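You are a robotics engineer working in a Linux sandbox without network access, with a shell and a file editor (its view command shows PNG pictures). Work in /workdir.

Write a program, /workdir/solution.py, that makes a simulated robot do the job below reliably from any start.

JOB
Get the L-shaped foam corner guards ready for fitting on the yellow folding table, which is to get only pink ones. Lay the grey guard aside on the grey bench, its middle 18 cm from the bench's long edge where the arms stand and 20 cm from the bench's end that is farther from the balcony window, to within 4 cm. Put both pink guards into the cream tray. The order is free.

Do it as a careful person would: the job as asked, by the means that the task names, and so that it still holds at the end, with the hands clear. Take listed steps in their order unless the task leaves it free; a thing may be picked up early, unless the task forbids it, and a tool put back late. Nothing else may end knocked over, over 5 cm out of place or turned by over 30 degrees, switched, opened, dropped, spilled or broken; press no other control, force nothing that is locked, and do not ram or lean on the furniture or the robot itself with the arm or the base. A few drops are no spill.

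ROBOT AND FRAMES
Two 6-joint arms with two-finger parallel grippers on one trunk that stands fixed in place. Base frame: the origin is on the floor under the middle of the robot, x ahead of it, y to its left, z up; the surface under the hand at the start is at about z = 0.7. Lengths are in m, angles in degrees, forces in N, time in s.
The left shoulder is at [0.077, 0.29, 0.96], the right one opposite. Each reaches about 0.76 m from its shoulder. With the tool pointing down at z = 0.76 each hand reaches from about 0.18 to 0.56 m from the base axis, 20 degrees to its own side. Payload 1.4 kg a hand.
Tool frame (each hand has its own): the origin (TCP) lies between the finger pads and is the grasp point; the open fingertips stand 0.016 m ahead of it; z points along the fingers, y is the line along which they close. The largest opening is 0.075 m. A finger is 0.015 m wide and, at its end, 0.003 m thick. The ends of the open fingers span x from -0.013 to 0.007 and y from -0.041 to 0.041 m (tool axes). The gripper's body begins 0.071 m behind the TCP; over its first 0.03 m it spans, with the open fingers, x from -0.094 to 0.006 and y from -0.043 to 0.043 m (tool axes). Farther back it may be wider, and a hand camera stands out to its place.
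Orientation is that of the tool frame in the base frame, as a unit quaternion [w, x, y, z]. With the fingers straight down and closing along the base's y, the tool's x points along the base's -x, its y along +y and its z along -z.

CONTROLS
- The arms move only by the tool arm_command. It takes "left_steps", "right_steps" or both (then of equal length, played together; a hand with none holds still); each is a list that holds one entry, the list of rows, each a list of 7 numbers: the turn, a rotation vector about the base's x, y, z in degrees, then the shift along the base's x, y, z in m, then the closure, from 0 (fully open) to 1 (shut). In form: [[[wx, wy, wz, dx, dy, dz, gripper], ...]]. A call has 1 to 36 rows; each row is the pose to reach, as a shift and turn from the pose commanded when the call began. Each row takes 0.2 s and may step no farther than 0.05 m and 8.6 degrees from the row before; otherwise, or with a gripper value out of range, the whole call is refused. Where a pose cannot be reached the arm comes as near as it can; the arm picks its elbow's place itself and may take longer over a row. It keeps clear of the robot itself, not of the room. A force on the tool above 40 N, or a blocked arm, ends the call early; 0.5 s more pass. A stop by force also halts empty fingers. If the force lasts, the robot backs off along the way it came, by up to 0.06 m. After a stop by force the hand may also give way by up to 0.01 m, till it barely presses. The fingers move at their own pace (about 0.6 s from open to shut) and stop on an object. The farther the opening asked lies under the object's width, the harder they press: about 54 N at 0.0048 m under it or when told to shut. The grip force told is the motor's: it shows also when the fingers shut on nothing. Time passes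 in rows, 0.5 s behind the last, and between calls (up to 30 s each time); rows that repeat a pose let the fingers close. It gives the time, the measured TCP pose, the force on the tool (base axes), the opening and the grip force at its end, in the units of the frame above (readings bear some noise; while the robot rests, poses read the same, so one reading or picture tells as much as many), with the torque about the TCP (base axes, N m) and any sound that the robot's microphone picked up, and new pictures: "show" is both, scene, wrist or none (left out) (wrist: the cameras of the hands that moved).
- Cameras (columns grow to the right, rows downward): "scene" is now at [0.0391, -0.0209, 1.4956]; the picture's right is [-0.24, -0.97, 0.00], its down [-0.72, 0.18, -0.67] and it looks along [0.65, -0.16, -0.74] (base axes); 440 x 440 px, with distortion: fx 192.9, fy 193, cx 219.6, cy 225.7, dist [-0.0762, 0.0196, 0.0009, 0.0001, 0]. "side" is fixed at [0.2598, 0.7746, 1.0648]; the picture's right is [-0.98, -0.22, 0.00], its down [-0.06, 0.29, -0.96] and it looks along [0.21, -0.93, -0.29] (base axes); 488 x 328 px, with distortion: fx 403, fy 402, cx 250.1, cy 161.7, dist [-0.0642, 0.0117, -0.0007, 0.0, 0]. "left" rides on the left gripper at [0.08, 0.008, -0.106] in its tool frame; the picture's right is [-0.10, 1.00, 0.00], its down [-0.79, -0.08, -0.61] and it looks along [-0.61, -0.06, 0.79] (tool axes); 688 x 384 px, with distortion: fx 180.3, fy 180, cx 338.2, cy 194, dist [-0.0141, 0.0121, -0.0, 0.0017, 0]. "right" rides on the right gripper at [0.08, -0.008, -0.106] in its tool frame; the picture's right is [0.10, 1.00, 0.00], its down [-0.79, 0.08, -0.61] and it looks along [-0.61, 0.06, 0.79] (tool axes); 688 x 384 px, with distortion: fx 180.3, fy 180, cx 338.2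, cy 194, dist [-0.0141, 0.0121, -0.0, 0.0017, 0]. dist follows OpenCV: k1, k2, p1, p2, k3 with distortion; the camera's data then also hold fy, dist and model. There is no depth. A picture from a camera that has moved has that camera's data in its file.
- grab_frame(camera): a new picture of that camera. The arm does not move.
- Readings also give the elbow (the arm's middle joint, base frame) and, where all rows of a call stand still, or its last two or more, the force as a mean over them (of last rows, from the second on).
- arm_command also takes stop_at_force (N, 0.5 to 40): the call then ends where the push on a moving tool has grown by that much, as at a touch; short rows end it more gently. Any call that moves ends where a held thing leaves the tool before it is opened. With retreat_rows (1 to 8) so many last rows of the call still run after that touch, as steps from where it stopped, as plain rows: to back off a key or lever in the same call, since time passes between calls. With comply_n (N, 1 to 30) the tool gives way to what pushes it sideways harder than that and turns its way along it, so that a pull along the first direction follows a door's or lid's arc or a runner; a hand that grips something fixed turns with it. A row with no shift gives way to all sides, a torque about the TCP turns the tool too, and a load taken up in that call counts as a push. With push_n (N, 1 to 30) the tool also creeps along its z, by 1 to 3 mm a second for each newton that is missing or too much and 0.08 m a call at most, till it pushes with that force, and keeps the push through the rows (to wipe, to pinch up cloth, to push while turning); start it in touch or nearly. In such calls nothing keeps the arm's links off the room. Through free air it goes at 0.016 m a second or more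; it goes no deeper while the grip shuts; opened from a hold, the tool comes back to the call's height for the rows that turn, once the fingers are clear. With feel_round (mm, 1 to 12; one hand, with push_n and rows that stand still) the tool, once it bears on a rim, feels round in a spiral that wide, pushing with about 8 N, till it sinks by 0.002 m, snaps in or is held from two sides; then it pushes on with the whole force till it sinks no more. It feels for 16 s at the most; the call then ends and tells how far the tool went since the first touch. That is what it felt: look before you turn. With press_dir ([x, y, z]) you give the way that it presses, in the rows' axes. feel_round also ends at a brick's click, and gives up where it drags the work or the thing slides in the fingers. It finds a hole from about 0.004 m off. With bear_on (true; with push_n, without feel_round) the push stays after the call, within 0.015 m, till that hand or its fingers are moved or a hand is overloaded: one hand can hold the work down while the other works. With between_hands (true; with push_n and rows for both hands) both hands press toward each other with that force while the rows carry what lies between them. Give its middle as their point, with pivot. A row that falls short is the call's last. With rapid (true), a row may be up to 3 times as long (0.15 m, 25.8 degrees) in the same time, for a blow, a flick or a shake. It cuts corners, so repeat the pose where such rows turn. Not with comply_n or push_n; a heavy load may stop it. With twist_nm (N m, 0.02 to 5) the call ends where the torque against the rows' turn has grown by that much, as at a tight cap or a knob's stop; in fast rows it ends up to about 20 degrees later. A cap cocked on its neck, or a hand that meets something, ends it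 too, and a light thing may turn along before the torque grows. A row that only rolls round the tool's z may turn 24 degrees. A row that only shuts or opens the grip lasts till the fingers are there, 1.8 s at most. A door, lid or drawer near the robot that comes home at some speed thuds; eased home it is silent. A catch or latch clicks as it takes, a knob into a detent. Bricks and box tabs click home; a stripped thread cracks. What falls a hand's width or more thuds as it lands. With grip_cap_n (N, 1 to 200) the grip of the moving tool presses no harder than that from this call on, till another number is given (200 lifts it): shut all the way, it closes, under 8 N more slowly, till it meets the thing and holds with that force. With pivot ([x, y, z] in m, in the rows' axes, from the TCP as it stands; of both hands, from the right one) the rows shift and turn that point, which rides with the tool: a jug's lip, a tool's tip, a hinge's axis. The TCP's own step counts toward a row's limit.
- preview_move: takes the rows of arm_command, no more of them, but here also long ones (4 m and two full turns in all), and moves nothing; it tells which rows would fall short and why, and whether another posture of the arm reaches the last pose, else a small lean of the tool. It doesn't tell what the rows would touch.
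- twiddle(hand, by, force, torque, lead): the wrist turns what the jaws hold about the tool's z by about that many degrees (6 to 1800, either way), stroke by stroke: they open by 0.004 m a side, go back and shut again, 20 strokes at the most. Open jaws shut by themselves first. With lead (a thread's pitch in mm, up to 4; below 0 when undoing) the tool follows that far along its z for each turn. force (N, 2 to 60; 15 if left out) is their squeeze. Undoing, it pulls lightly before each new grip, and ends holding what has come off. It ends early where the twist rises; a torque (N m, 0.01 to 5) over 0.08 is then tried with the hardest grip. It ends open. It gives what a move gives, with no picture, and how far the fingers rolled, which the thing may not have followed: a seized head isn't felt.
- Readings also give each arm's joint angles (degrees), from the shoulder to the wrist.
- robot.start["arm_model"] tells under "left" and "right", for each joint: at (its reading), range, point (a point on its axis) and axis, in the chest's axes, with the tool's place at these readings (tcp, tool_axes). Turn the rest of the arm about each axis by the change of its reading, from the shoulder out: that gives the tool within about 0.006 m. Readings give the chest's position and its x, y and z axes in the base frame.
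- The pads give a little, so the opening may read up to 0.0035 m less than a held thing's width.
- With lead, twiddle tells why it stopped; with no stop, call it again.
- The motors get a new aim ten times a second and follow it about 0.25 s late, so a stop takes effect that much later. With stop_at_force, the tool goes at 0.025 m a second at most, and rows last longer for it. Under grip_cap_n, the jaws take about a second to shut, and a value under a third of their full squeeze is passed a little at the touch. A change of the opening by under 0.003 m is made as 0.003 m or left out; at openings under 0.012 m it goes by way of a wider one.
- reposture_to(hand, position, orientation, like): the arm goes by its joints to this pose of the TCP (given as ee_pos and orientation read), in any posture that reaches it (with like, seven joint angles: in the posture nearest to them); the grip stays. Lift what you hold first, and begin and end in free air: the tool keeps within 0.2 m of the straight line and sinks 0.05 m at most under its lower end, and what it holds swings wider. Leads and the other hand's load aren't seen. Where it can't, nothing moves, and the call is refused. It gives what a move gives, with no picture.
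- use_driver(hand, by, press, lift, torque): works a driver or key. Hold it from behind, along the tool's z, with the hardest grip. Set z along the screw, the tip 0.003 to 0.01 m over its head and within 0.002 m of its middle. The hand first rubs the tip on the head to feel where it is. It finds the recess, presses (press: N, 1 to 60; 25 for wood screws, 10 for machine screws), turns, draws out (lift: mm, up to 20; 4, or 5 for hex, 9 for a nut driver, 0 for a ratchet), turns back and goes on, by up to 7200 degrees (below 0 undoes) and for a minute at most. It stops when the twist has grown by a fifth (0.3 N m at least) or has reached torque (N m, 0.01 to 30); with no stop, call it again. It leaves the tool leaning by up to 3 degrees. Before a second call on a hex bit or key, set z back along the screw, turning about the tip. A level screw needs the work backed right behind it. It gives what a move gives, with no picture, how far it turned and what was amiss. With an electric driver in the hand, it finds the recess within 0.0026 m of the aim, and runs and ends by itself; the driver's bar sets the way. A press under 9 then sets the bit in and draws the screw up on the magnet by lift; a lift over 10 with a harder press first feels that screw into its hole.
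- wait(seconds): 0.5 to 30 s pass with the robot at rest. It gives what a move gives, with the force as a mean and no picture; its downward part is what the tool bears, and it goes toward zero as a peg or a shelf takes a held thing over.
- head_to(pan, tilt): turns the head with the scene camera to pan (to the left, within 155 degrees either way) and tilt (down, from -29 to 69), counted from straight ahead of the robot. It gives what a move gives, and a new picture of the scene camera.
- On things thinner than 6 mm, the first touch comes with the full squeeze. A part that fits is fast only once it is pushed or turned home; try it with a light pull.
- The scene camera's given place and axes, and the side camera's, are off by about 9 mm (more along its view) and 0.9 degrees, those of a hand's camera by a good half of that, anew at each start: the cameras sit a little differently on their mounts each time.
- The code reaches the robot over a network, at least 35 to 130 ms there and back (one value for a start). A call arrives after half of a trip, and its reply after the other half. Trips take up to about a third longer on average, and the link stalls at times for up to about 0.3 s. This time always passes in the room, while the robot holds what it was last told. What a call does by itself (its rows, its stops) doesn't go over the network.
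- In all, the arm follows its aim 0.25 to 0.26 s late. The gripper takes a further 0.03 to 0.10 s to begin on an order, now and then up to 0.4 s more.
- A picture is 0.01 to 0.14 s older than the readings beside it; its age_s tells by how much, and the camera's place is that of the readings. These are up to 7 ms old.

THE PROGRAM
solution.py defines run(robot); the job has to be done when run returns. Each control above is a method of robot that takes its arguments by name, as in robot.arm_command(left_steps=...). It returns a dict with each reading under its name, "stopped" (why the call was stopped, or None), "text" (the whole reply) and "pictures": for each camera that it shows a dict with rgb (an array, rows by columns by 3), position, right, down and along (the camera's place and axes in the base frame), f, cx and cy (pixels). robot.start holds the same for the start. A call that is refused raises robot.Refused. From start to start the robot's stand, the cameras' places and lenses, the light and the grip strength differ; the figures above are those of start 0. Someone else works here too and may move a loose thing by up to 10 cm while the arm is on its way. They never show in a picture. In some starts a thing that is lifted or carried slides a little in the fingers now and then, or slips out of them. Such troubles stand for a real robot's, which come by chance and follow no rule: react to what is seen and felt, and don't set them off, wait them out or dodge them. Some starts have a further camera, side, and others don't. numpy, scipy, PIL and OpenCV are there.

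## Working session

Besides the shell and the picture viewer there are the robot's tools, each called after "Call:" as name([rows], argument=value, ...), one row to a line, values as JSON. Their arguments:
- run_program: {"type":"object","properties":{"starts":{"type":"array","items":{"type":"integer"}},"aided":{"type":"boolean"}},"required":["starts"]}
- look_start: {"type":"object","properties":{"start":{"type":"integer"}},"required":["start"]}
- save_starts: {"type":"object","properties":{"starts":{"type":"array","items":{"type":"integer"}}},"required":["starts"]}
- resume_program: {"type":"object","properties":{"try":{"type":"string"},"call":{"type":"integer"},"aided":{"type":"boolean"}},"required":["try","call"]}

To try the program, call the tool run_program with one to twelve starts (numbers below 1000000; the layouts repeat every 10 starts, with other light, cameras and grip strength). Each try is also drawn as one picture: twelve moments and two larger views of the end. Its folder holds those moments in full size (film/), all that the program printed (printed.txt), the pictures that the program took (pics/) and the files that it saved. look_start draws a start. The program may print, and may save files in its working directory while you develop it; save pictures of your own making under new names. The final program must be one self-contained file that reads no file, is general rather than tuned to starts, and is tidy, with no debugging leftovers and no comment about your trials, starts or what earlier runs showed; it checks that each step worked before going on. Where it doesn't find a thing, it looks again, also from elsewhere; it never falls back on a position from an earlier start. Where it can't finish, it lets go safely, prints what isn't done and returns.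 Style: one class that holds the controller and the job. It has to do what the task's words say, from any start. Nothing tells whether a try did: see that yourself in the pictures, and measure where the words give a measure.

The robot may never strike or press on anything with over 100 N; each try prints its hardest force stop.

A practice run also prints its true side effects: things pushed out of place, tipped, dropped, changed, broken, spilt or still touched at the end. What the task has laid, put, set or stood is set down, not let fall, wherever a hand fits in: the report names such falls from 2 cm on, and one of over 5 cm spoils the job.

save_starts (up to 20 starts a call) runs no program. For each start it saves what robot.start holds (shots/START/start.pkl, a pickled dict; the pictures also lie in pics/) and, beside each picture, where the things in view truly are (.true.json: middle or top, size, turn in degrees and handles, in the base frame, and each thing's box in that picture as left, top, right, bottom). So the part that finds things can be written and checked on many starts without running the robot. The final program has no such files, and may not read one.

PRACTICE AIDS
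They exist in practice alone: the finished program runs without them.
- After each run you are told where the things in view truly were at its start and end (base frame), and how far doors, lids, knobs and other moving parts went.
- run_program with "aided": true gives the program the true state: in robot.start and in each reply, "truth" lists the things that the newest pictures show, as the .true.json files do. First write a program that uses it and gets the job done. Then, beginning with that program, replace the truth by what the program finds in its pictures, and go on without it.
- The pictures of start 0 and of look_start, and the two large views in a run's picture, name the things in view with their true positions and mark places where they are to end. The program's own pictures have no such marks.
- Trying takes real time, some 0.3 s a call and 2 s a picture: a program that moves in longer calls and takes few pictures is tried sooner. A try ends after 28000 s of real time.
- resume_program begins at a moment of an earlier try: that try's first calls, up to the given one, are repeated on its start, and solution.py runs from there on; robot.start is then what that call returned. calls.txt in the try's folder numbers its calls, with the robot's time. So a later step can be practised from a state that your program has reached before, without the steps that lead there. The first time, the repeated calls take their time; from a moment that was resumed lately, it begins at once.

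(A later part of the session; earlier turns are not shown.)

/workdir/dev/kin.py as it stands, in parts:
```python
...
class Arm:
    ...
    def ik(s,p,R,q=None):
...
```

View /workdir/view/a.png

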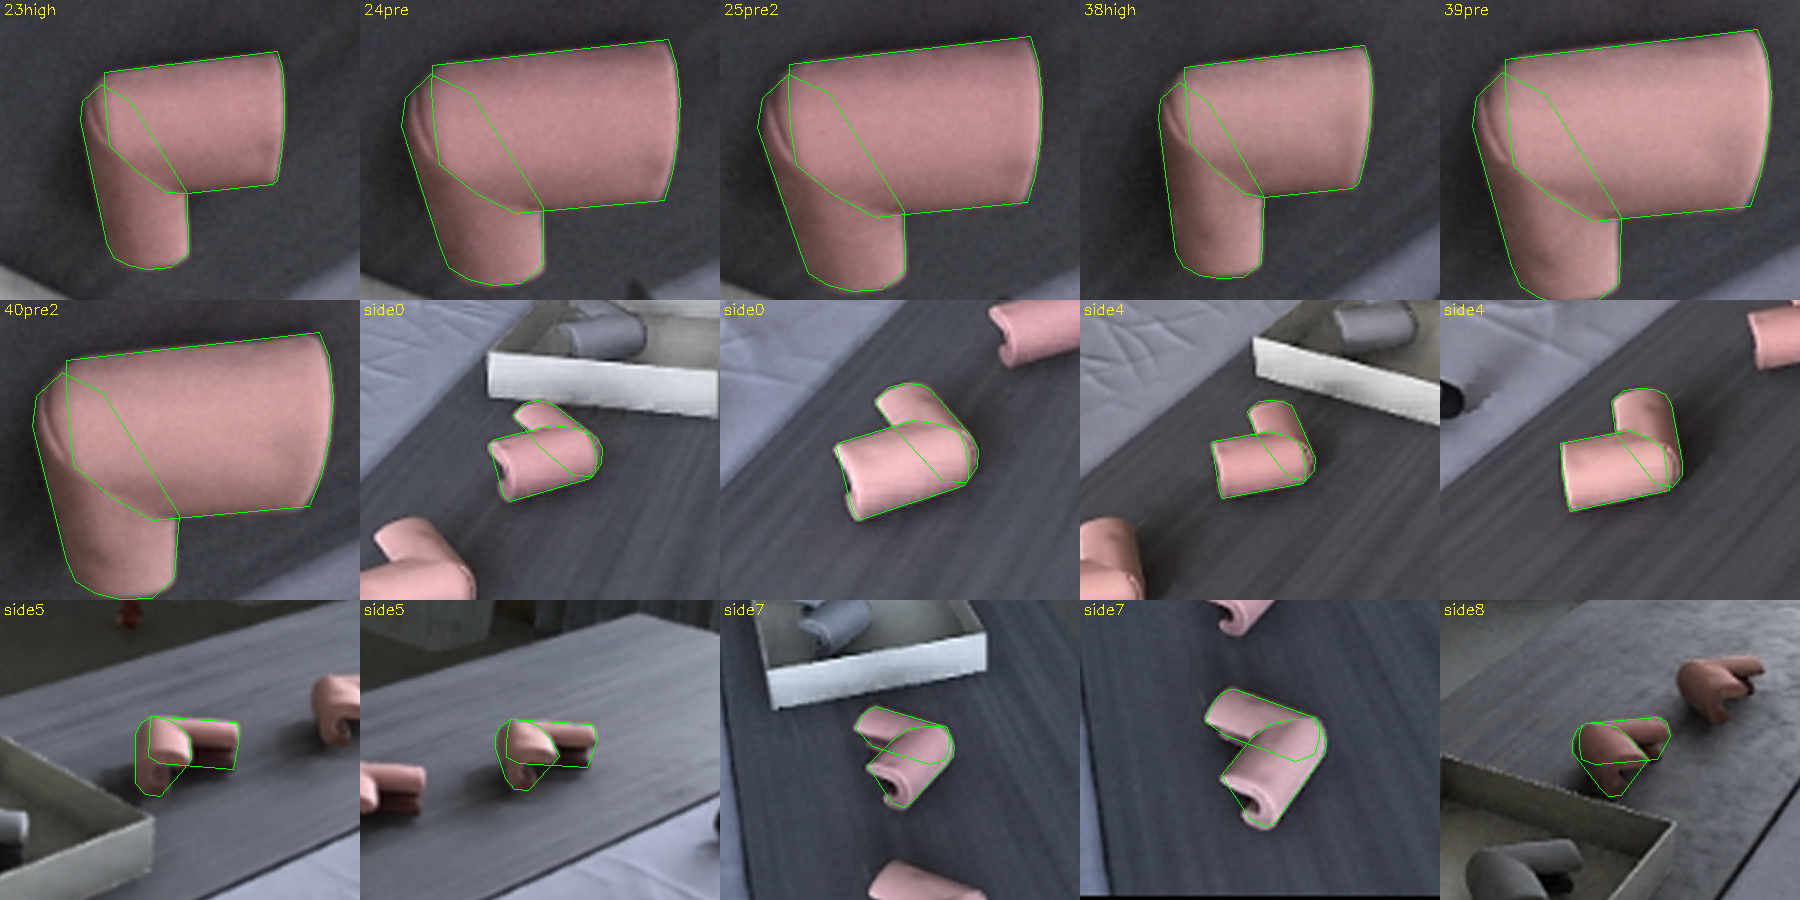

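```bash
cd /workdir; cat > dev/ctrl.py <<'EOF'
import pickle
import cv2
import numpy as np
from scipy.spatial.transform import Rotation

UP = np.array([0.0, 0.0, 1.0])
TOP = 0.70
BENCH = np.array([0.29, 1.21])
TRAY = np.array([0.17, 0.19])
RIM = 0.035
APEX, LEG, WIDE, TALL = -0.0392, 0.0657, 0.0348, 0.034
GRIP_AT = np.array([0.0106, 0.0252])
GRIP_Z = 0.022
FULL_OPEN, PICK_OPEN, DROP_OPEN = 0.075, 0.066, 0.046
HOVER = 0.07
LEANS = np.radians([10, 15, 20, 25, 30])


class Job:
    def __init__(self, robot):
        self.robot = robot
        self.reading = robot.start
        self.aim = {h: self.pose(h) for h in ("left", "right")}
        self.gap = {h: FULL_OPEN for h in self.aim}
        self.arms = {h: self.arm_geometry(robot.start, h) for h in self.aim}
        self.log = []
        self.truth = {}

    @staticmethod
    def to_world(pose, points):
        pose = np.asarray(pose)
        c, s = np.cos(pose[..., 2, None]), np.sin(pose[..., 2, None])
        x, y = points[..., 0], points[..., 1]
        return np.stack([pose[..., 0, None] + c * x - s * y, pose[..., 1, None] + s * x + c * y], -1)

    @staticmethod
    def to_local(pose, points):
        c, s = np.cos(pose[2]), np.sin(pose[2])
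        return (points - pose[:2]) @ np.array([[c, -s], [s, c]])

    @classmethod
    def box_distance(cls, pose, size, points):
        d = np.abs(cls.to_local(pose, points)) - np.asarray(size) / 2
        return np.linalg.norm(np.maximum(d, 0), axis=-1) + np.minimum(d.max(-1), 0)

    @staticmethod
    def on_leg(leg, along, inward):
        along, inward = np.broadcast_arrays(along, inward)
        return np.stack([APEX + (along + inward) / np.sqrt(2), leg * (along - inward) / np.sqrt(2)], -1)

    @classmethod
    def guard_distance(cls, pose, points):
        local = cls.to_local(pose, points)
        return np.minimum(*[cls.box_distance(np.r_[cls.on_leg(leg, LEG / 2, WIDE / 2), leg * np.pi / 4], (LEG, WIDE), local) for leg in (1, -1)])

    @classmethod
    def outline(cls):
        return np.vstack([cls.on_leg(leg, [0.006, 0.026, 0.046, LEG, LEG, LEG], [0, 0, 0, 0, WIDE / 2, WIDE]) for leg in (1, -1)])

    @classmethod
    def fingers(cls, leg, gap):
        along, side = np.meshgrid([0.038, 0.053, 0.068], [-gap / 2 - 0.007, -gap / 2, gap / 2, gap / 2 + 0.007])
        return cls.on_leg(leg, along.ravel(), WIDE / 2 + side.ravel())

    @staticmethod
    def tool_axes(heading, lean):
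        heading, lean = np.broadcast_arrays(heading, lean)
        turn = Rotation.from_euler("ZY", np.stack([heading, np.pi - lean], -1).reshape(-1, 2))
        return turn.as_matrix().reshape(heading.shape + (3, 3))

    def grip_pose(self, pose, grip):
        _, leg, flip, lean = grip
        xy = self.to_world(pose, (GRIP_AT * [1, leg])[None])[..., 0, :]
        place = np.concatenate([xy, np.full(xy.shape[:-1] + (1,), TOP + GRIP_Z)], -1)
        return place, self.tool_axes(pose[..., 2] + leg * np.pi / 4 + flip * np.pi, lean)

    @staticmethod
    def arm_geometry(start, hand):
        model = start["arm_model"][hand]
        point = np.array(model["point"]) + start["chest position"]
        axis = np.array(model["axis"])
        wrist = point[5] + axis[5] * ((point[6] - point[5]) @ axis[5])
        fore, link = point[4] - point[3], wrist - point[4]
        bend = np.arccos(fore @ link / np.linalg.norm(fore) / np.linalg.norm(link))
        return dict(
            base=np.r_[point[0, :2], point[1, 2]], shoulder=np.linalg.norm(point[1, :2] - point[0, :2]),
            upper=np.linalg.norm(point[3] - point[1]), fore=np.linalg.norm(fore), link=np.linalg.norm(link),
            wrist=np.array(model["tool_axes"]) @ (wrist - start["chest position"] - model["tcp"]),
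            bend=bend + np.radians(model["range"][4][1] - model["at"][4]), roll=np.radians(model["range"][6][1]))

    def reach_margin(self, hand, place, axes):
        arm = self.arms[hand]
        wrist = place + axes @ arm["wrist"] - arm["base"]
        radius = np.linalg.norm(wrist[..., :2], axis=-1)
        out = wrist * [1, 1, 0] / radius[..., None]
        pitch = np.arctan2(axes[..., 2, 2], (axes[..., 2] * out).sum(-1))
        ahead = radius - arm["shoulder"] - arm["link"] * np.cos(pitch)
        rise = wrist[..., 2] - arm["link"] * np.sin(pitch)
        span = np.hypot(ahead, rise)
        corner = np.arccos(np.clip((span ** 2 + arm["fore"] ** 2 - arm["upper"] ** 2) / (2 * span * arm["fore"]), -1, 1))
        bend = np.arctan2(rise, ahead) - corner - pitch
        side = np.cross(UP, out)
        roll = np.arctan2((axes[..., 0] * side).sum(-1), (axes[..., 1] * side).sum(-1))
        return np.minimum.reduce([arm["upper"] + arm["fore"] - 0.006 - span, 0.15 * (arm["bend"] - bend), 0.1 * (arm["roll"] - np.abs(roll)), span - 0.2])

    def grip_margin(self, pose, grip):
        place, axes = self.grip_pose(pose, grip)
        return np.minimum(self.reach_margin(grip[0], place, axes), self.reach_margin(grip[0], place + HOVER * UP, axes))

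    def pose(self, hand):
        w, x, y, z = self.reading[hand + "_orientation"]
        return np.array(self.reading[hand + "_ee_pos"]), Rotation.from_quat([x, y, z, w]).as_matrix()

    def record(self, tag, reply):
        self.log.append((tag, dict(reply), {h: a for h, a in self.aim.items()}))
        return reply

    def move(self, hand, path, step=0.035, tag="", **options):
        origin, facing = self.aim[hand]
        closure = 1 - self.gap[hand] / FULL_OPEN
        rows, place, axes = [], origin, facing
        for next_place, next_axes in path:
            turn = Rotation.from_matrix(next_axes @ axes.T).as_rotvec()
            count = int(max(1, np.ceil(np.linalg.norm(next_place - place) / step), np.ceil(np.degrees(np.linalg.norm(turn)) / 7)))
            for share in np.arange(1, count + 1) / count:
                total = Rotation.from_rotvec(share * turn) * Rotation.from_matrix(axes @ facing.T)
                rows.append([*total.as_rotvec(degrees=True), *(place + share * (next_place - place) - origin), closure])
            place, axes = next_place, next_axes
        rows = np.array(rows + rows[-1:]).tolist()
        self.reading = self.robot.arm_command(**{hand + "_steps": [rows]}, **options)
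        self.aim[hand] = self.pose(hand) if self.reading["stopped"] else (place, axes)
        self.record(tag, self.reading)
        r = self.reading
        print(f"{r['t']:6.1f} {tag:8s}{hand:6s}", np.round(self.pose(hand)[0], 4), "off", np.round(1000 * (self.pose(hand)[0] - place), 1), np.round(Rotation.from_matrix(self.pose(hand)[1] @ axes.T).as_rotvec(degrees=True), 1), r[hand + "_force"], r[hand + "_opening"], r[hand + "_grip_force"], r["stopped"] or "")
        extra = [l for l in r["text"].split("\n") if not l.startswith(("t:", "left_", "right_", "chest", "head"))]
        if extra: print("     TEXT", extra)
        return not self.reading["stopped"]

    def shift_to(self, hand, place, step=0.015, **options):
        aim, axes = self.aim[hand]
        return self.move(hand, [(aim + place - self.pose(hand)[0], axes)], step, **options)

    def set_gap(self, hand, gap, **options):
        self.gap[hand] = gap
        return self.move(hand, [self.aim[hand]] * 2, **options)

    def park(self, hand):
        side = 1 if hand == "left" else -1
        home = np.array([0.22, side * 0.55, 0.95])
        if np.linalg.norm(self.aim[hand][0] - home) > 0.01:
            place, axes = self.aim[hand]
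            path = [(home, self.tool_axes(side * np.radians(55), np.radians(15)))]
            if place[2] < 0.83:
                base = self.arms[hand]["base"]
                path.insert(0, (np.r_[place[:2] + 0.12 * (base - place)[:2], 0.84], axes))
            self.move(hand, path, 0.045, tag="park")

    def clearance(self, poses, points, others):
        spots = self.to_world(poses, points)
        gaps = [np.abs(self.box_distance(self.tray, TRAY, spots))]
        gaps += [self.guard_distance(other, spots) for other in others]
        return np.minimum.reduce(gaps).min(-1)

    @staticmethod
    def pose_grid(frame, xs, ys, turns=24):
        grid = np.stack(np.meshgrid(xs, ys, np.arange(turns) * 2 * np.pi / turns), -1).reshape(-1, 3)
        return np.c_[Job.to_world(frame, grid[:, :2]), grid[:, 2] + frame[2]]

    def tray_spots(self, others):
        poses = self.pose_grid(self.tray, np.arange(-0.045, 0.046, 0.005), np.arange(-0.055, 0.056, 0.005))
        room = self.clearance(poses, self.outline(), others)
        inside = self.box_distance(self.tray, TRAY, self.to_world(poses, self.outline())).max(-1) < 0
        keep = inside & (room > 0.004)
        merit = np.minimum(room, 0.015) * 4
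        if not any(self.in_tray(o) for o in others):
            merit = merit + 0.6 * np.linalg.norm(poses[:, :2] - self.tray[:2], axis=1)
        else:
            merit = merit + np.minimum(room, 0.03)
        return poses[keep], merit[keep]

    def bench_spots(self, poses, others):
        rim = self.to_world(poses, self.outline())
        room = np.minimum.reduce([self.clearance(poses, self.outline(), others), self.box_distance(self.tray, TRAY, rim).min(-1), -self.box_distance(self.bench, BENCH, rim).max(-1) - 0.015])
        return poses[room > 0.005], room[room > 0.005]

    def goal(self):
        return self.to_world(self.bench, (np.array([0.18, 0.20]) - BENCH / 2)[None])[0]

    def goal_spots(self, others):
        offsets = np.arange(-0.025, 0.026, 0.005)
        poses, room = self.bench_spots(self.pose_grid(np.r_[self.goal(), self.bench[2]], offsets, offsets), others)
        miss = np.linalg.norm(poses[:, :2] - self.goal(), axis=1)
        return poses[miss < 0.027], (2 * np.minimum(room, 0.015) - 2 * miss)[miss < 0.027]

    def in_tray(self, pose):
        return self.box_distance(self.tray, TRAY, self.to_world(pose, self.outline())).max() < 0.008

    def ease(self, poses, grip, gap, others):
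        reach = self.grip_margin(poses, grip)
        room = self.clearance(poses, self.fingers(grip[1], gap), others)
        return np.where(reach > 0, np.minimum(reach, 0.025) + 2 * np.minimum(room, 0.012), -np.inf)

    def best_spot(self, spots, grip, others, turn_from):
        poses, merit = spots
        if not len(poses):
            return -np.inf, None
        score = merit + self.ease(poses, grip, DROP_OPEN, others) - 0.004 * np.abs(np.angle(np.exp(1j * (poses[:, 2] - turn_from))))
        return score.max(), poses[score.argmax()]

    def plan(self, guard, spots, others):
        grips = [(hand, leg, flip, lean) for hand in self.arms for leg in (1, -1) for flip in (0, 1) for lean in LEANS]
        picks = {g: self.ease(guard, g, PICK_OPEN, others) - 0.01 * g[3] - 0.005 * g[2] for g in grips}
        picks = {g: s for g, s in picks.items() if np.isfinite(s)}
        finish = {g: self.best_spot(spots, g, others, guard[2]) for g in grips}
        direct = [(picks[g] + finish[g][0], g, finish[g][1]) for g in picks if np.isfinite(finish[g][0])]
        best = max(direct, key=lambda o: o[0], default=None)
        poses, room = self.bench_spots(self.pose_grid(self.bench, np.arange(-0.09, 0.091, 0.015), np.arange(-0.5, 0.5, 0.02), 12), others)
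        top = max(s for s, _ in finish.values())
        if not np.isfinite(top) or not picks:
            return None
        onward = np.max([self.ease(poses, g, PICK_OPEN, others) + finish[g][0] - 0.01 * g[3] - 0.005 * g[2] for g in grips if np.isfinite(finish[g][0])], 0)
        if best and best[0] > onward.max() - 0.035:
            return best[1], best[2], True
        stops = poses, onward + np.minimum(room, 0.04) - 0.02 * np.linalg.norm(poses[:, :2] - guard[:2], axis=1)
        relay = [(picks[g] + s, g, spot) for g in picks for s, spot in [self.best_spot(stops, g, others, guard[2])] if np.isfinite(s)]
        if relay:
            return *max(relay, key=lambda o: o[0])[1:], False
        return (best[1], best[2], True) if best else None

    def read_truth(self, reply):
        self.pinks = []
        for t in reply["truth"]:
            c = t.get("centre") or t["top"]
            pose = np.array([c[0], c[1], np.radians(t["yaw"] + 90)])
            if t["name"] == "grey bench": self.bench = pose
            if t["name"] == "guard tray": self.tray = pose
            if t["name"] == "corner guard": self.pinks.append(pose)
            if t["name"] == "spare corner guard": self.grey = pose
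            if "guard" in t["name"]: print("    ", t["name"], c, t["yaw"], t["tilt"])

    def survey(self):
        for hand in self.arms:
            self.park(hand)
        self.reading = self.record("survey", self.robot.head_to(pan=-8, tilt=55))
        self.read_truth(self.reading)

    def transfer(self, guard, grip, spot, name):
        hand = grip[0]
        print("PLAN", name, np.round(guard, 3), grip, np.round(spot, 3))
        place, axes = self.grip_pose(guard, grip)
        back = self.arms[hand]["base"] - place
        back = back * [1, 1, 0] / np.linalg.norm(back[:2])
        self.gap[hand] = PICK_OPEN
        self.move(hand, [(place + 0.12 * UP + 0.05 * back, axes)], 0.045, tag="high", show="wrist")
        self.move(hand, [(place + HOVER * UP + 0.015 * back, axes)], 0.03, tag="hover", show="both")
        self.read_truth(self.reading)
        now = min(self.pinks + [self.grey], key=lambda g: np.linalg.norm(g[:2] - guard[:2]))
        if np.linalg.norm(now[:2] - guard[:2]) > 0.01:
            print("MOVED")
            return
        self.shift_to(hand, place + 0.035 * UP, tag="near", show="wrist")
        self.shift_to(hand, place, tag="down", show="wrist")
        self.set_gap(hand, 0, grip_cap_n=12, tag="shut")
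        self.move(hand, [(place + 0.065 * UP, axes)], 0.02, tag="lift", show="wrist")
        if self.reading[hand + "_opening"] < 0.008:
            print("EMPTY"); self.set_gap(hand, PICK_OPEN); return
        there, facing = self.grip_pose(spot, grip)
        self.move(hand, [(there + 0.065 * UP, facing)], 0.03, tag="over", show="both")
        self.read_truth(self.reading)
        if self.reading[hand + "_opening"] < 0.008:
            print("LOST"); self.set_gap(hand, PICK_OPEN); return
        self.shift_to(hand, there + 0.03 * UP, tag="lower")
        self.shift_to(hand, there + 0.001 * UP, tag="set")
        self.set_gap(hand, DROP_OPEN, tag="open")
        self.move(hand, [(self.aim[hand][0] + 0.07 * UP, facing)], 0.02, tag="off", show="wrist")

    def run(self):
        for _ in range(9):
            self.survey()
            jobs = [] if np.linalg.norm(self.grey[:2] - self.goal()) < 0.025 else [("grey", self.grey, self.goal_spots)]
            jobs += [("pink", p, self.tray_spots) for p in sorted(self.pinks, key=lambda p: np.linalg.norm(p[:2] - self.tray[:2])) if not self.in_tray(p)]
            if not jobs:
                break
            name, guard, spots = jobs[0]
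            others = [g for g in self.pinks + [self.grey] if g is not guard]
            plan = self.plan(guard, spots(others), others)
            self.transfer(guard, plan[0], plan[1], name)
        self.record("extra", self.robot.head_to(pan=-30, tilt=52))


def run(robot):
    job = Job(robot)
    try:
        job.run()
    finally:
        pickle.dump([("start", dict(robot.start), None)] + job.log, open("log.pkl", "wb"))
EOF
cat > dev/t4.py <<'EOF'
import sys,time; sys.path.insert(0,'dev')
from ctrl import *
from kin import Arm
np.set_printoptions(precision=3,suppress=True,linewidth=160)
class R: pass
for s,(dx,dy) in enumerate([(0,0),(0.05,0),(0,-0.05)]):
    r=R(); r.start=pickle.load(open(f'shots/{s}/start.pkl','rb')); j=Job(r); o=np.array([dx,dy,0])
    if s==0: print(j.arms)
    j.bench=o+[0.465,0.105,0]; j.tray=o+[0.49,-0.08,0]; G=[o+[0.512,-0.08,0],o+[0.492,0.12,0],o+[0.512,0.28,0]]
    for k in range(3):
      for _ in range(3):
        others=[g for i,g in enumerate(G) if i!=k]; t=time.time()
        grip,spot,final=j.plan(G[k],(j.tray_spots if k else j.goal_spots)(others),others)
        A=Arm(r.start,grip[0]); q=[A.ik(*j.grip_pose(g,grip)) for g in (G[k],spot)]
        print(s,k,grip[:3],np.degrees(grip[3]).round(),spot-[*j.tray[:2],0],final,'reach',np.r_[j.grip_margin(G[k],grip),j.grip_margin(spot,grip)],'room',np.r_[j.clearance(spot,j.outline(),others),j.clearance(spot,j.fingers(grip[1],DROP_OPEN),others)],round(time.time()-t,2),[None if x is None else np.degrees(x).round()[[2,3,5]] for x in q])
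        G[k]=spot
        if final: break
EOF
python3 dev/t4.py | sed 's/np.float64//g'; cp dev/ctrl.py solution.py
```

```text
{'left': {'base': array([0.06, 0.3 , 0.96]), 'shoulder': (0.019969977466186572), 'upper': (0.2639681420171759), 'fore': (0.252234593186581), 'link': (0.07394332076034207), 'wrist': array([-0.044,  0.   , -0.166]), 'bend': (1.7757932907949567), 'roll': (2.059488517353309)}, 'right': {'base': array([ 0.06, -0.3 ,  0.96]), 'shoulder': (0.020039211561336444), 'upper': (0.2639835790347574), 'fore': (0.2522816283441979), 'link': (0.07394720873674897), 'wrist': array([-0.044,  0.   , -0.166]), 'bend': (1.7769701450388693), 'roll': (2.059488517353309)}}
0 0 ('right', -1, 0) 15.0 [ 0.01 -0.22  0.  ] True reach [0.03  0.087] room [0.079 0.118] 1.34 [array([60., 48., 67.]), array([86., 29., 41.])]
0 1 ('left', -1, 0) 20.0 [-0.03   0.05   5.498] True reach [0.074 0.024] room [0.017 0.015] 3.51 [array([ 81.,  23., -20.]), array([ 57.,  41., -47.])]
0 2 ('left', 1, 0) 10.0 [-0.07   0.205  0.   ] False reach [0.06  0.093] room [0.064 0.103] 2.27 [array([75., 38., 43.]), array([99., 29., 65.])]
0 2 ('right', 1, 0) 30.0 [ 0.025 -0.02   0.   ] True reach [0.025 0.086] room [0.028 0.018] 1.94 [array([56., 24.,  5.]), array([ 85.,  10., -18.])]
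1 0 ('right', 1, 0) 30.0 [ 0.01 -0.22  0.  ] True reach [0.035 0.084] room [0.079 0.068] 1.2 [array([ 62.,  22., -18.]), array([ 84.,  18., -42.])]
1 1 ('left', 1, 0) 30.0 [-0.04   0.045  5.498] True reach [0.044 0.026] room [0.017 0.01 ] 3.36 [array([67., 36., 64.]), array([57., 29., 34.])]
1 2 ('left', 1, 0) 15.0 [-0.085  0.165  0.524] False reach [0.026 0.03 ] room [0.033 0.075] 2.0 [array([58., 43., 43.]), array([ 86.,  43., 101.])]
1 2 ('right', 1, 0) 30.0 [ 0.02 -0.02  0.  ] True reach [0.029 0.044] room [0.029 0.016] 1.79 [array([ 59.,  26., -27.]), array([ 67.,  20., -20.])]
2 0 ('right', -1, 0) 10.0 [ 0.01 -0.22  0.  ] True reach [0.038 0.065] room [0.079 0.118] 1.2 [array([65., 46., 61.]), array([78., 36., 34.])]
2 1 ('left', -1, 0) 30.0 [-0.035  0.04   5.76 ] True reach [0.094 0.026] room [0.018 0.014] 3.23 [array([ 88.,   8., -14.]), array([ 57.,  27., -27.])]
2 2 ('left', 1, 0) 10.0 [-0.07   0.185  0.   ] False reach [0.058 0.078] room [0.044 0.083] 1.77 [array([74., 39., 49.]), array([88., 36., 74.])]
2 2 ('right', -1, 0) 10.0 [ 0.025 -0.025  0.   ] True reach [0.028 0.042] room [0.024 0.013] 1.51 [array([59., 53., 85.]), array([67., 45., 58.])]
```

Call:
run_program(starts=[1,2,3,4,5,6,7,8,9,10,11,12], aided=true)

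```text
start 1: the program crashed; ended at 69 s after 31 calls; force stops 0; side effects: none; picture: runs/004_start1/film.png
truly, at the start (base frame, m): spare corner guard middle [0.562, -0.08, 0.719], turned -90.0 degrees; grey bench top [0.515, 0.105, 0.7], turned -90.0 degrees; corner guard middle [0.542, 0.12, 0.717], turned -90.0 degrees; guard tray middle [0.54, -0.08, 0.717], turned -90.0 degrees; corner guard middle [0.562, 0.28, 0.717], turned -90.0 degrees
truly, at the end (base frame, m): spare corner guard middle [0.549, -0.301, 0.717], turned -88.0 degrees; grey bench top [0.515, 0.105, 0.7], turned -90.0 degrees; corner guard middle [0.499, -0.035, 0.719], turned -129.0 degrees; guard tray middle [0.541, -0.08, 0.717], turned -90.0 degrees; corner guard middle [0.562, 0.28, 0.717], turned -90.0 degrees; inner table legs middle [0.931, 0.471, 0.982], turned to -0.0 degrees (shut 0.0, open 60.0)
truly, parts that move: inner table legs turns from 0 (shut) to 60 (open) degrees: -0 at the start, -0 to -0 on the way, -0 at the end
5  0.6] [0.4, -0.3, 1.3] 0.0218 9.0 
     TEXT ["left joints allow a turn about the tool's z of: [150.0, -80.0]"]
  54.9 set     left   [ 0.5278 -0.0273  0.7252] off [ 4.9  0.2 10.7] [-0.5 -0.9  0.6] [-3.0, 2.8, 3.3] 0.0218 7.8 
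     TEXT ["left joints allow a turn about the tool's z of: [150.0, -80.0]"]
  56.3 open    left   [ 0.5277 -0.0272  0.7251] off [ 4.8  0.3 10.6] [-0.5 -0.7  0.5] [-1.7, 2.9, 2.3] 0.0458 0.1 
     TEXT ["left joints allow a turn about the tool's z of: [150.0, -80.0]"]
  57.8 off     left   [ 0.5208 -0.0242  0.7749] off [-2.1  3.3 -9.6] [0.9 0.8 0.2] [-4.4, 3.8, -1.1] 0.0458 0.0 
     TEXT ["left joints allow a turn about the tool's z of: [150.0, -80.0]"]
  61.8 park    left   [0.2178 0.5486 0.9478] off [-2.2 -1.4 -2.2] [0.4 0.  0.3] [-0.5, -3.1, -1.8] 0.0458 0.0 
     TEXT ["left joints allow a turn about the tool's z of: [120.0, -120.0]"]
     spare corner guard [0.549, -0.301, 0.717] -88.0 90
     corner guard [0.499, -0.035, 0.719] -129.0 90
     guard tray [0.541, -0.08, 0.717] -90.0 0
     corner guard [0.562, 0.28, 0.717] -90.0 90
PLAN pink [0.562 0.28  0.   ] ('left', 1, 0, np.float64(0.2617993877991494)) [0.455 0.085 0.524]
  67.5 high    left   [0.5201 0.3062 0.847 ] off [-2.5  1.5  5. ] [-0.1 -0.4  0.2] [-11.3, 0.3, -0.3] 0.0658 0.1 
     TEXT ["left joints allow a turn about the tool's z of: [170.0, -70.0]"]
  68.9 hover   left   [0.5541 0.3054 0.7965] off [-3.5  0.4  4.5] [-0.2  0.1 -0.1] [-6.6, 0.8, 1.0] 0.0658 0.0 
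     TEXT ["left joints allow a turn about the tool's z of: [170.0, -70.0]"]
     spare corner guard [0.549, -0.301, 0.717] -88.0 90
     corner guard [0.499, -0.035, 0.719] -129.0 90
     guard tray [0.541, -0.08, 0.717] -90.0 0
     corner guard [0.562, 0.28, 0.717] -90.0 90
Traceback (most recent call last):
  File "solution.py", line 294, in run
    job.run()
    ~~~~~~~^^
  File "solution.py", line 287, in run
    self.transfer(guard, plan[0], plan[1], name)
    ~~~~~~~~~~~~~^^^^^^^^^^^^^^^^^^^^^^^^^^^^^^^
  File "solution.py", line 256, in transfer
    self.read_truth(self.reading)
    ~~~~~~~~~~~~~~~^^^^^^^^^^^^^^
  File "solution.py", line 234, in read_truth
    pose = np.array([c[0], c[1], np.radians(t["yaw"] + 90)])
                                            ~^^^^^^^
KeyError: 'yaw'

start 2: the program crashed; ended at 23 s after 10 calls; force stops 0; side effects: spare guard is still touched; picture: runs/004_start2/film.png
truly, at the start (base frame, m): spare corner guard middle [0.512, -0.13, 0.719], turned -90.0 degrees; grey bench top [0.465, 0.055, 0.7], turned -90.0 degrees; corner guard middle [0.492, 0.07, 0.717], turned -90.0 degrees; guard tray middle [0.49, -0.13, 0.717], turned -90.0 degrees; corner guard middle [0.512, 0.23, 0.717], turned -90.0 degrees
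truly, at the end (base frame, m): spare corner guard middle [0.494, -0.35, 0.781], turned -90.0 degrees; grey bench top [0.465, 0.055, 0.7], turned -90.0 degrees; corner guard middle [0.492, 0.07, 0.717], turned -90.0 degrees; guard tray middle [0.49, -0.13, 0.717], turned -90.0 degrees; corner guard middle [0.512, 0.23, 0.717], turned -90.0 degrees; spray bottle middle [0.89, -0.495, 0.835], turned 80.0 degrees; spray bottle trigger middle [0.884, -0.531, 0.925], turned to -0.0 degrees (shut 0.0, open 20.0)
truly, parts that move: spray bottle trigger turns from 0 (shut) to 20 (open) degrees: -0 at the start, -0 to -0 on the way, -0 at the end
5  -0.35  0.  ]
  11.0 high    right  [ 0.4747 -0.172   0.8433] off [-0.2 -1.9  1.3] [ 0.2 -0.2  0.2] [-9.4, -3.5, -1.1] 0.066 0.0 
     TEXT ["right joints allow a turn about the tool's z of: [50.0, -180.0]"]
  12.4 hover   right  [ 0.5055 -0.163   0.7956] off [-2.8 -3.3  3.6] [-0.   0.2 -0. ] [-4.7, -1.5, 1.0] 0.066 0.0 
     TEXT ["right joints allow a turn about the tool's z of: [50.0, -180.0]"]
     spare corner guard [0.512, -0.13, 0.719] -90.0 90
     corner guard [0.492, 0.07, 0.717] -90.0 90
     guard tray [0.49, -0.13, 0.717] -90.0 0
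     corner guard [0.512, 0.23, 0.717] -90.0 90
  13.8 near    right  [ 0.5234 -0.1537  0.7583] off [-2.  -1.8  4.9] [-0.   0.1  0. ] [-5.1, -2.4, 1.0] 0.066 0.1 
     TEXT ["right joints allow a turn about the tool's z of: [50.0, -180.0]"]
  15.2 down    right  [ 0.5283 -0.1526  0.7245] off [3.7 0.8 7.4] [ 0.3 -0.7  0.1] [-0.9, -0.4, 1.1] 0.066 0.0 
     TEXT ["right joints allow a turn about the tool's z of: [50.0, -180.0]"]
  18.6 shut    right  [ 0.5277 -0.1526  0.7225] off [3.1 0.8 5.4] [ 0.2 -0.8  0.1] [1.2, 0.9, 0.6] 0.0289 12.9 
     TEXT ["right joints allow a turn about the tool's z of: [50.0, -180.0]"]
  20.8 lift    right  [ 0.5187 -0.156   0.778 ] off [-3.9 -0.8 -9. ] [-0.2  1.  -0. ] [1.7, -0.5, -2.5] 0.0241 7.5 
     TEXT ["right joints allow a turn about the tool's z of: [50.0, -180.0]"]
  23.2 over    right  [ 0.5056 -0.3747  0.7818] off [-5.   0.5 -5.2] [-0.   0.9 -0.4] [-5.1, 0.2, -0.4] 0.0228 8.8 
     TEXT ["right joints allow a turn about the tool's z of: [80.0, -160.0]"]
     spare corner guard [0.494, -0.35, 0.781] -90.0 94
     corner guard [0.492, 0.07, 0.717] -90.0 90
     guard tray [0.49, -0.13, 0.717] -90.0 0
     corner guard [0.512, 0.23, 0.717] -90.0 90
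Traceback (most recent call last):
  File "solution.py", line 294, in run
    job.run()
    ~~~~~~~^^
  File "solution.py", line 287, in run
    self.transfer(guard, plan[0], plan[1], name)
    ~~~~~~~~~~~~~^^^^^^^^^^^^^^^^^^^^^^^^^^^^^^^
  File "solution.py", line 269, in transfer
    self.read_truth(self.reading)
    ~~~~~~~~~~~~~~~^^^^^^^^^^^^^^
  File "solution.py", line 234, in read_truth
    pose = np.array([c[0], c[1], np.radians(t["yaw"] + 90)])
                                            ~^^^^^^^
KeyError: 'yaw'

start 3: the program crashed; ended at 23 s after 10 calls; force stops 0; side effects: spare guard is still touched; picture: runs/004_start3/film.png
truly, at the start (base frame, m): spare corner guard middle [0.512, -0.08, 0.719], turned -90.0 degrees; grey bench top [0.465, 0.105, 0.7], turned -90.0 degrees; corner guard middle [0.492, 0.12, 0.717], turned -90.0 degrees; guard tray middle [0.49, -0.08, 0.717], turned -90.0 degrees; corner guard middle [0.512, 0.28, 0.717], turned -90.0 degrees
truly, at the end (base frame, m): spare corner guard middle [0.493, -0.299, 0.782], turned -87.0 degrees; grey bench top [0.465, 0.105, 0.7], turned -90.0 degrees; corner guard middle [0.492, 0.12, 0.717], turned -90.0 degrees; guard tray middle [0.49, -0.08, 0.717], turned -90.0 degrees; corner guard middle [0.512, 0.28, 0.717], turned -90.0 degrees; spray bottle middle [0.89, -0.445, 0.835], turned 80.0 degrees; spray bottle trigger middle [0.884, -0.481, 0.925], turned to -0.0 degrees (shut 0.0, open 20.0)
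truly, parts that move: spray bottle trigger turns from 0 (shut) to 20 (open) degrees: -0 at the start, -0 to -0 on the way, -0 at the end
) [ 0.5 -0.3  0. ]
  11.0 high    right  [ 0.473  -0.1224  0.848 ] off [-3.5  2.2  6. ] [ 0.7 -0.3  0.3] [-5.9, -3.0, -0.2] 0.066 0.0 
     TEXT ["right joints allow a turn about the tool's z of: [50.0, -190.0]"]
  12.5 hover   right  [ 0.5049 -0.11    0.7974] off [-3.9  1.   5.4] [0.5 0.3 0.1] [-5.6, -2.8, -0.1] 0.066 0.1 
     TEXT ["right joints allow a turn about the tool's z of: [50.0, -190.0]"]
     spare corner guard [0.512, -0.08, 0.719] -90.0 90
     corner guard [0.492, 0.12, 0.717] -90.0 90
     guard tray [0.49, -0.08, 0.717] -90.0 0
     corner guard [0.512, 0.28, 0.717] -90.0 90
  13.9 near    right  [ 0.5229 -0.1034  0.7571] off [-3.6  2.8  5.5] [0.5 0.1 0.1] [-6.0, -2.5, 0.8] 0.066 0.1 
     TEXT ["right joints allow a turn about the tool's z of: [50.0, -190.0]"]
  15.4 down    right  [ 0.528  -0.1039  0.7249] off [1.8 4.1 8.4] [ 0.7 -0.6 -0.1] [-0.5, 1.1, 1.6] 0.066 0.1 
     TEXT ["right joints allow a turn about the tool's z of: [50.0, -190.0]"]
  18.8 shut    right  [ 0.5263 -0.1054  0.7219] off [0.1 2.6 5.4] [ 0.5 -0.4  0. ] [-4.3, -0.6, 0.5] 0.0278 6.9 
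     TEXT ["right joints allow a turn about the tool's z of: [50.0, -190.0]"]
  21.0 lift    right  [ 0.5185 -0.1077  0.7791] off [-4.1 -2.5 -7.9] [-0.2  1.   0.2] [-0.9, -1.2, -2.2] 0.0228 8.6 
     TEXT ["right joints allow a turn about the tool's z of: [50.0, -190.0]"]
  23.4 over    right  [ 0.5089 -0.3261  0.7818] off [-1.7 -0.9 -5.2] [-0.3  0.8 -0.2] [0.2, -0.1, -0.6] 0.0228 8.4 
     TEXT ["right joints allow a turn about the tool's z of: [70.0, -160.0]"]
     spare corner guard [0.493, -0.299, 0.782] -87.0 94
     corner guard [0.492, 0.12, 0.717] -90.0 90
     guard tray [0.49, -0.08, 0.717] -90.0 0
     corner guard [0.512, 0.28, 0.717] -90.0 90
Traceback (most recent call last):
  File "solution.py", line 294, in run
    job.run()
    ~~~~~~~^^
  File "solution.py", line 287, in run
    self.transfer(guard, plan[0], plan[1], name)
    ~~~~~~~~~~~~~^^^^^^^^^^^^^^^^^^^^^^^^^^^^^^^
  File "solution.py", line 269, in transfer
    self.read_truth(self.reading)
    ~~~~~~~~~~~~~~~^^^^^^^^^^^^^^
  File "solution.py", line 234, in read_truth
    pose = np.array([c[0], c[1], np.radians(t["yaw"] + 90)])
                                            ~^^^^^^^
KeyError: 'yaw'

start 4: the program crashed; ended at 24 s after 10 calls; force stops 0; side effects: spare guard is still touched; picture: runs/004_start4/film.png
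truly, at the start (base frame, m): spare corner guard middle [0.562, -0.08, 0.719], turned -90.0 degrees; grey bench top [0.515, 0.105, 0.7], turned -90.0 degrees; corner guard middle [0.542, 0.12, 0.717], turned -90.0 degrees; guard tray middle [0.54, -0.08, 0.717], turned -90.0 degrees; corner guard middle [0.562, 0.28, 0.717], turned -90.0 degrees
truly, at the end (base frame, m): spare corner guard middle [0.55, -0.305, 0.78], turned -90.0 degrees; grey bench top [0.515, 0.105, 0.7], turned -90.0 degrees; corner guard middle [0.542, 0.12, 0.717], turned -90.0 degrees; guard tray middle [0.54, -0.08, 0.717], turned -90.0 degrees; corner guard middle [0.562, 0.28, 0.717], turned -90.0 degrees; spray bottle middle [0.94, -0.445, 0.835], turned 80.0 degrees; spray bottle trigger middle [0.934, -0.481, 0.925], turned to -0.0 degrees (shut 0.0, open 20.0)
truly, parts that move: spray bottle trigger turns from 0 (shut) to 20 (open) degrees: -0 at the start, -0 to -0 on the way, -0 at the end
   0.  ]
  11.8 high    right  [ 0.5285 -0.0807  0.8469] off [ 1.  -4.3  4.9] [ 0.2 -0.3 -0.3] [-3.4, -2.3, -0.5] 0.066 0.1 
     TEXT ["right joints allow a turn about the tool's z of: [140.0, -100.0]"]
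  13.3 hover   right  [ 0.5586 -0.0629  0.7974] off [-0.5 -1.6  5.4] [0.1 0.  0.1] [-5.4, -3.1, 0.8] 0.066 0.1 
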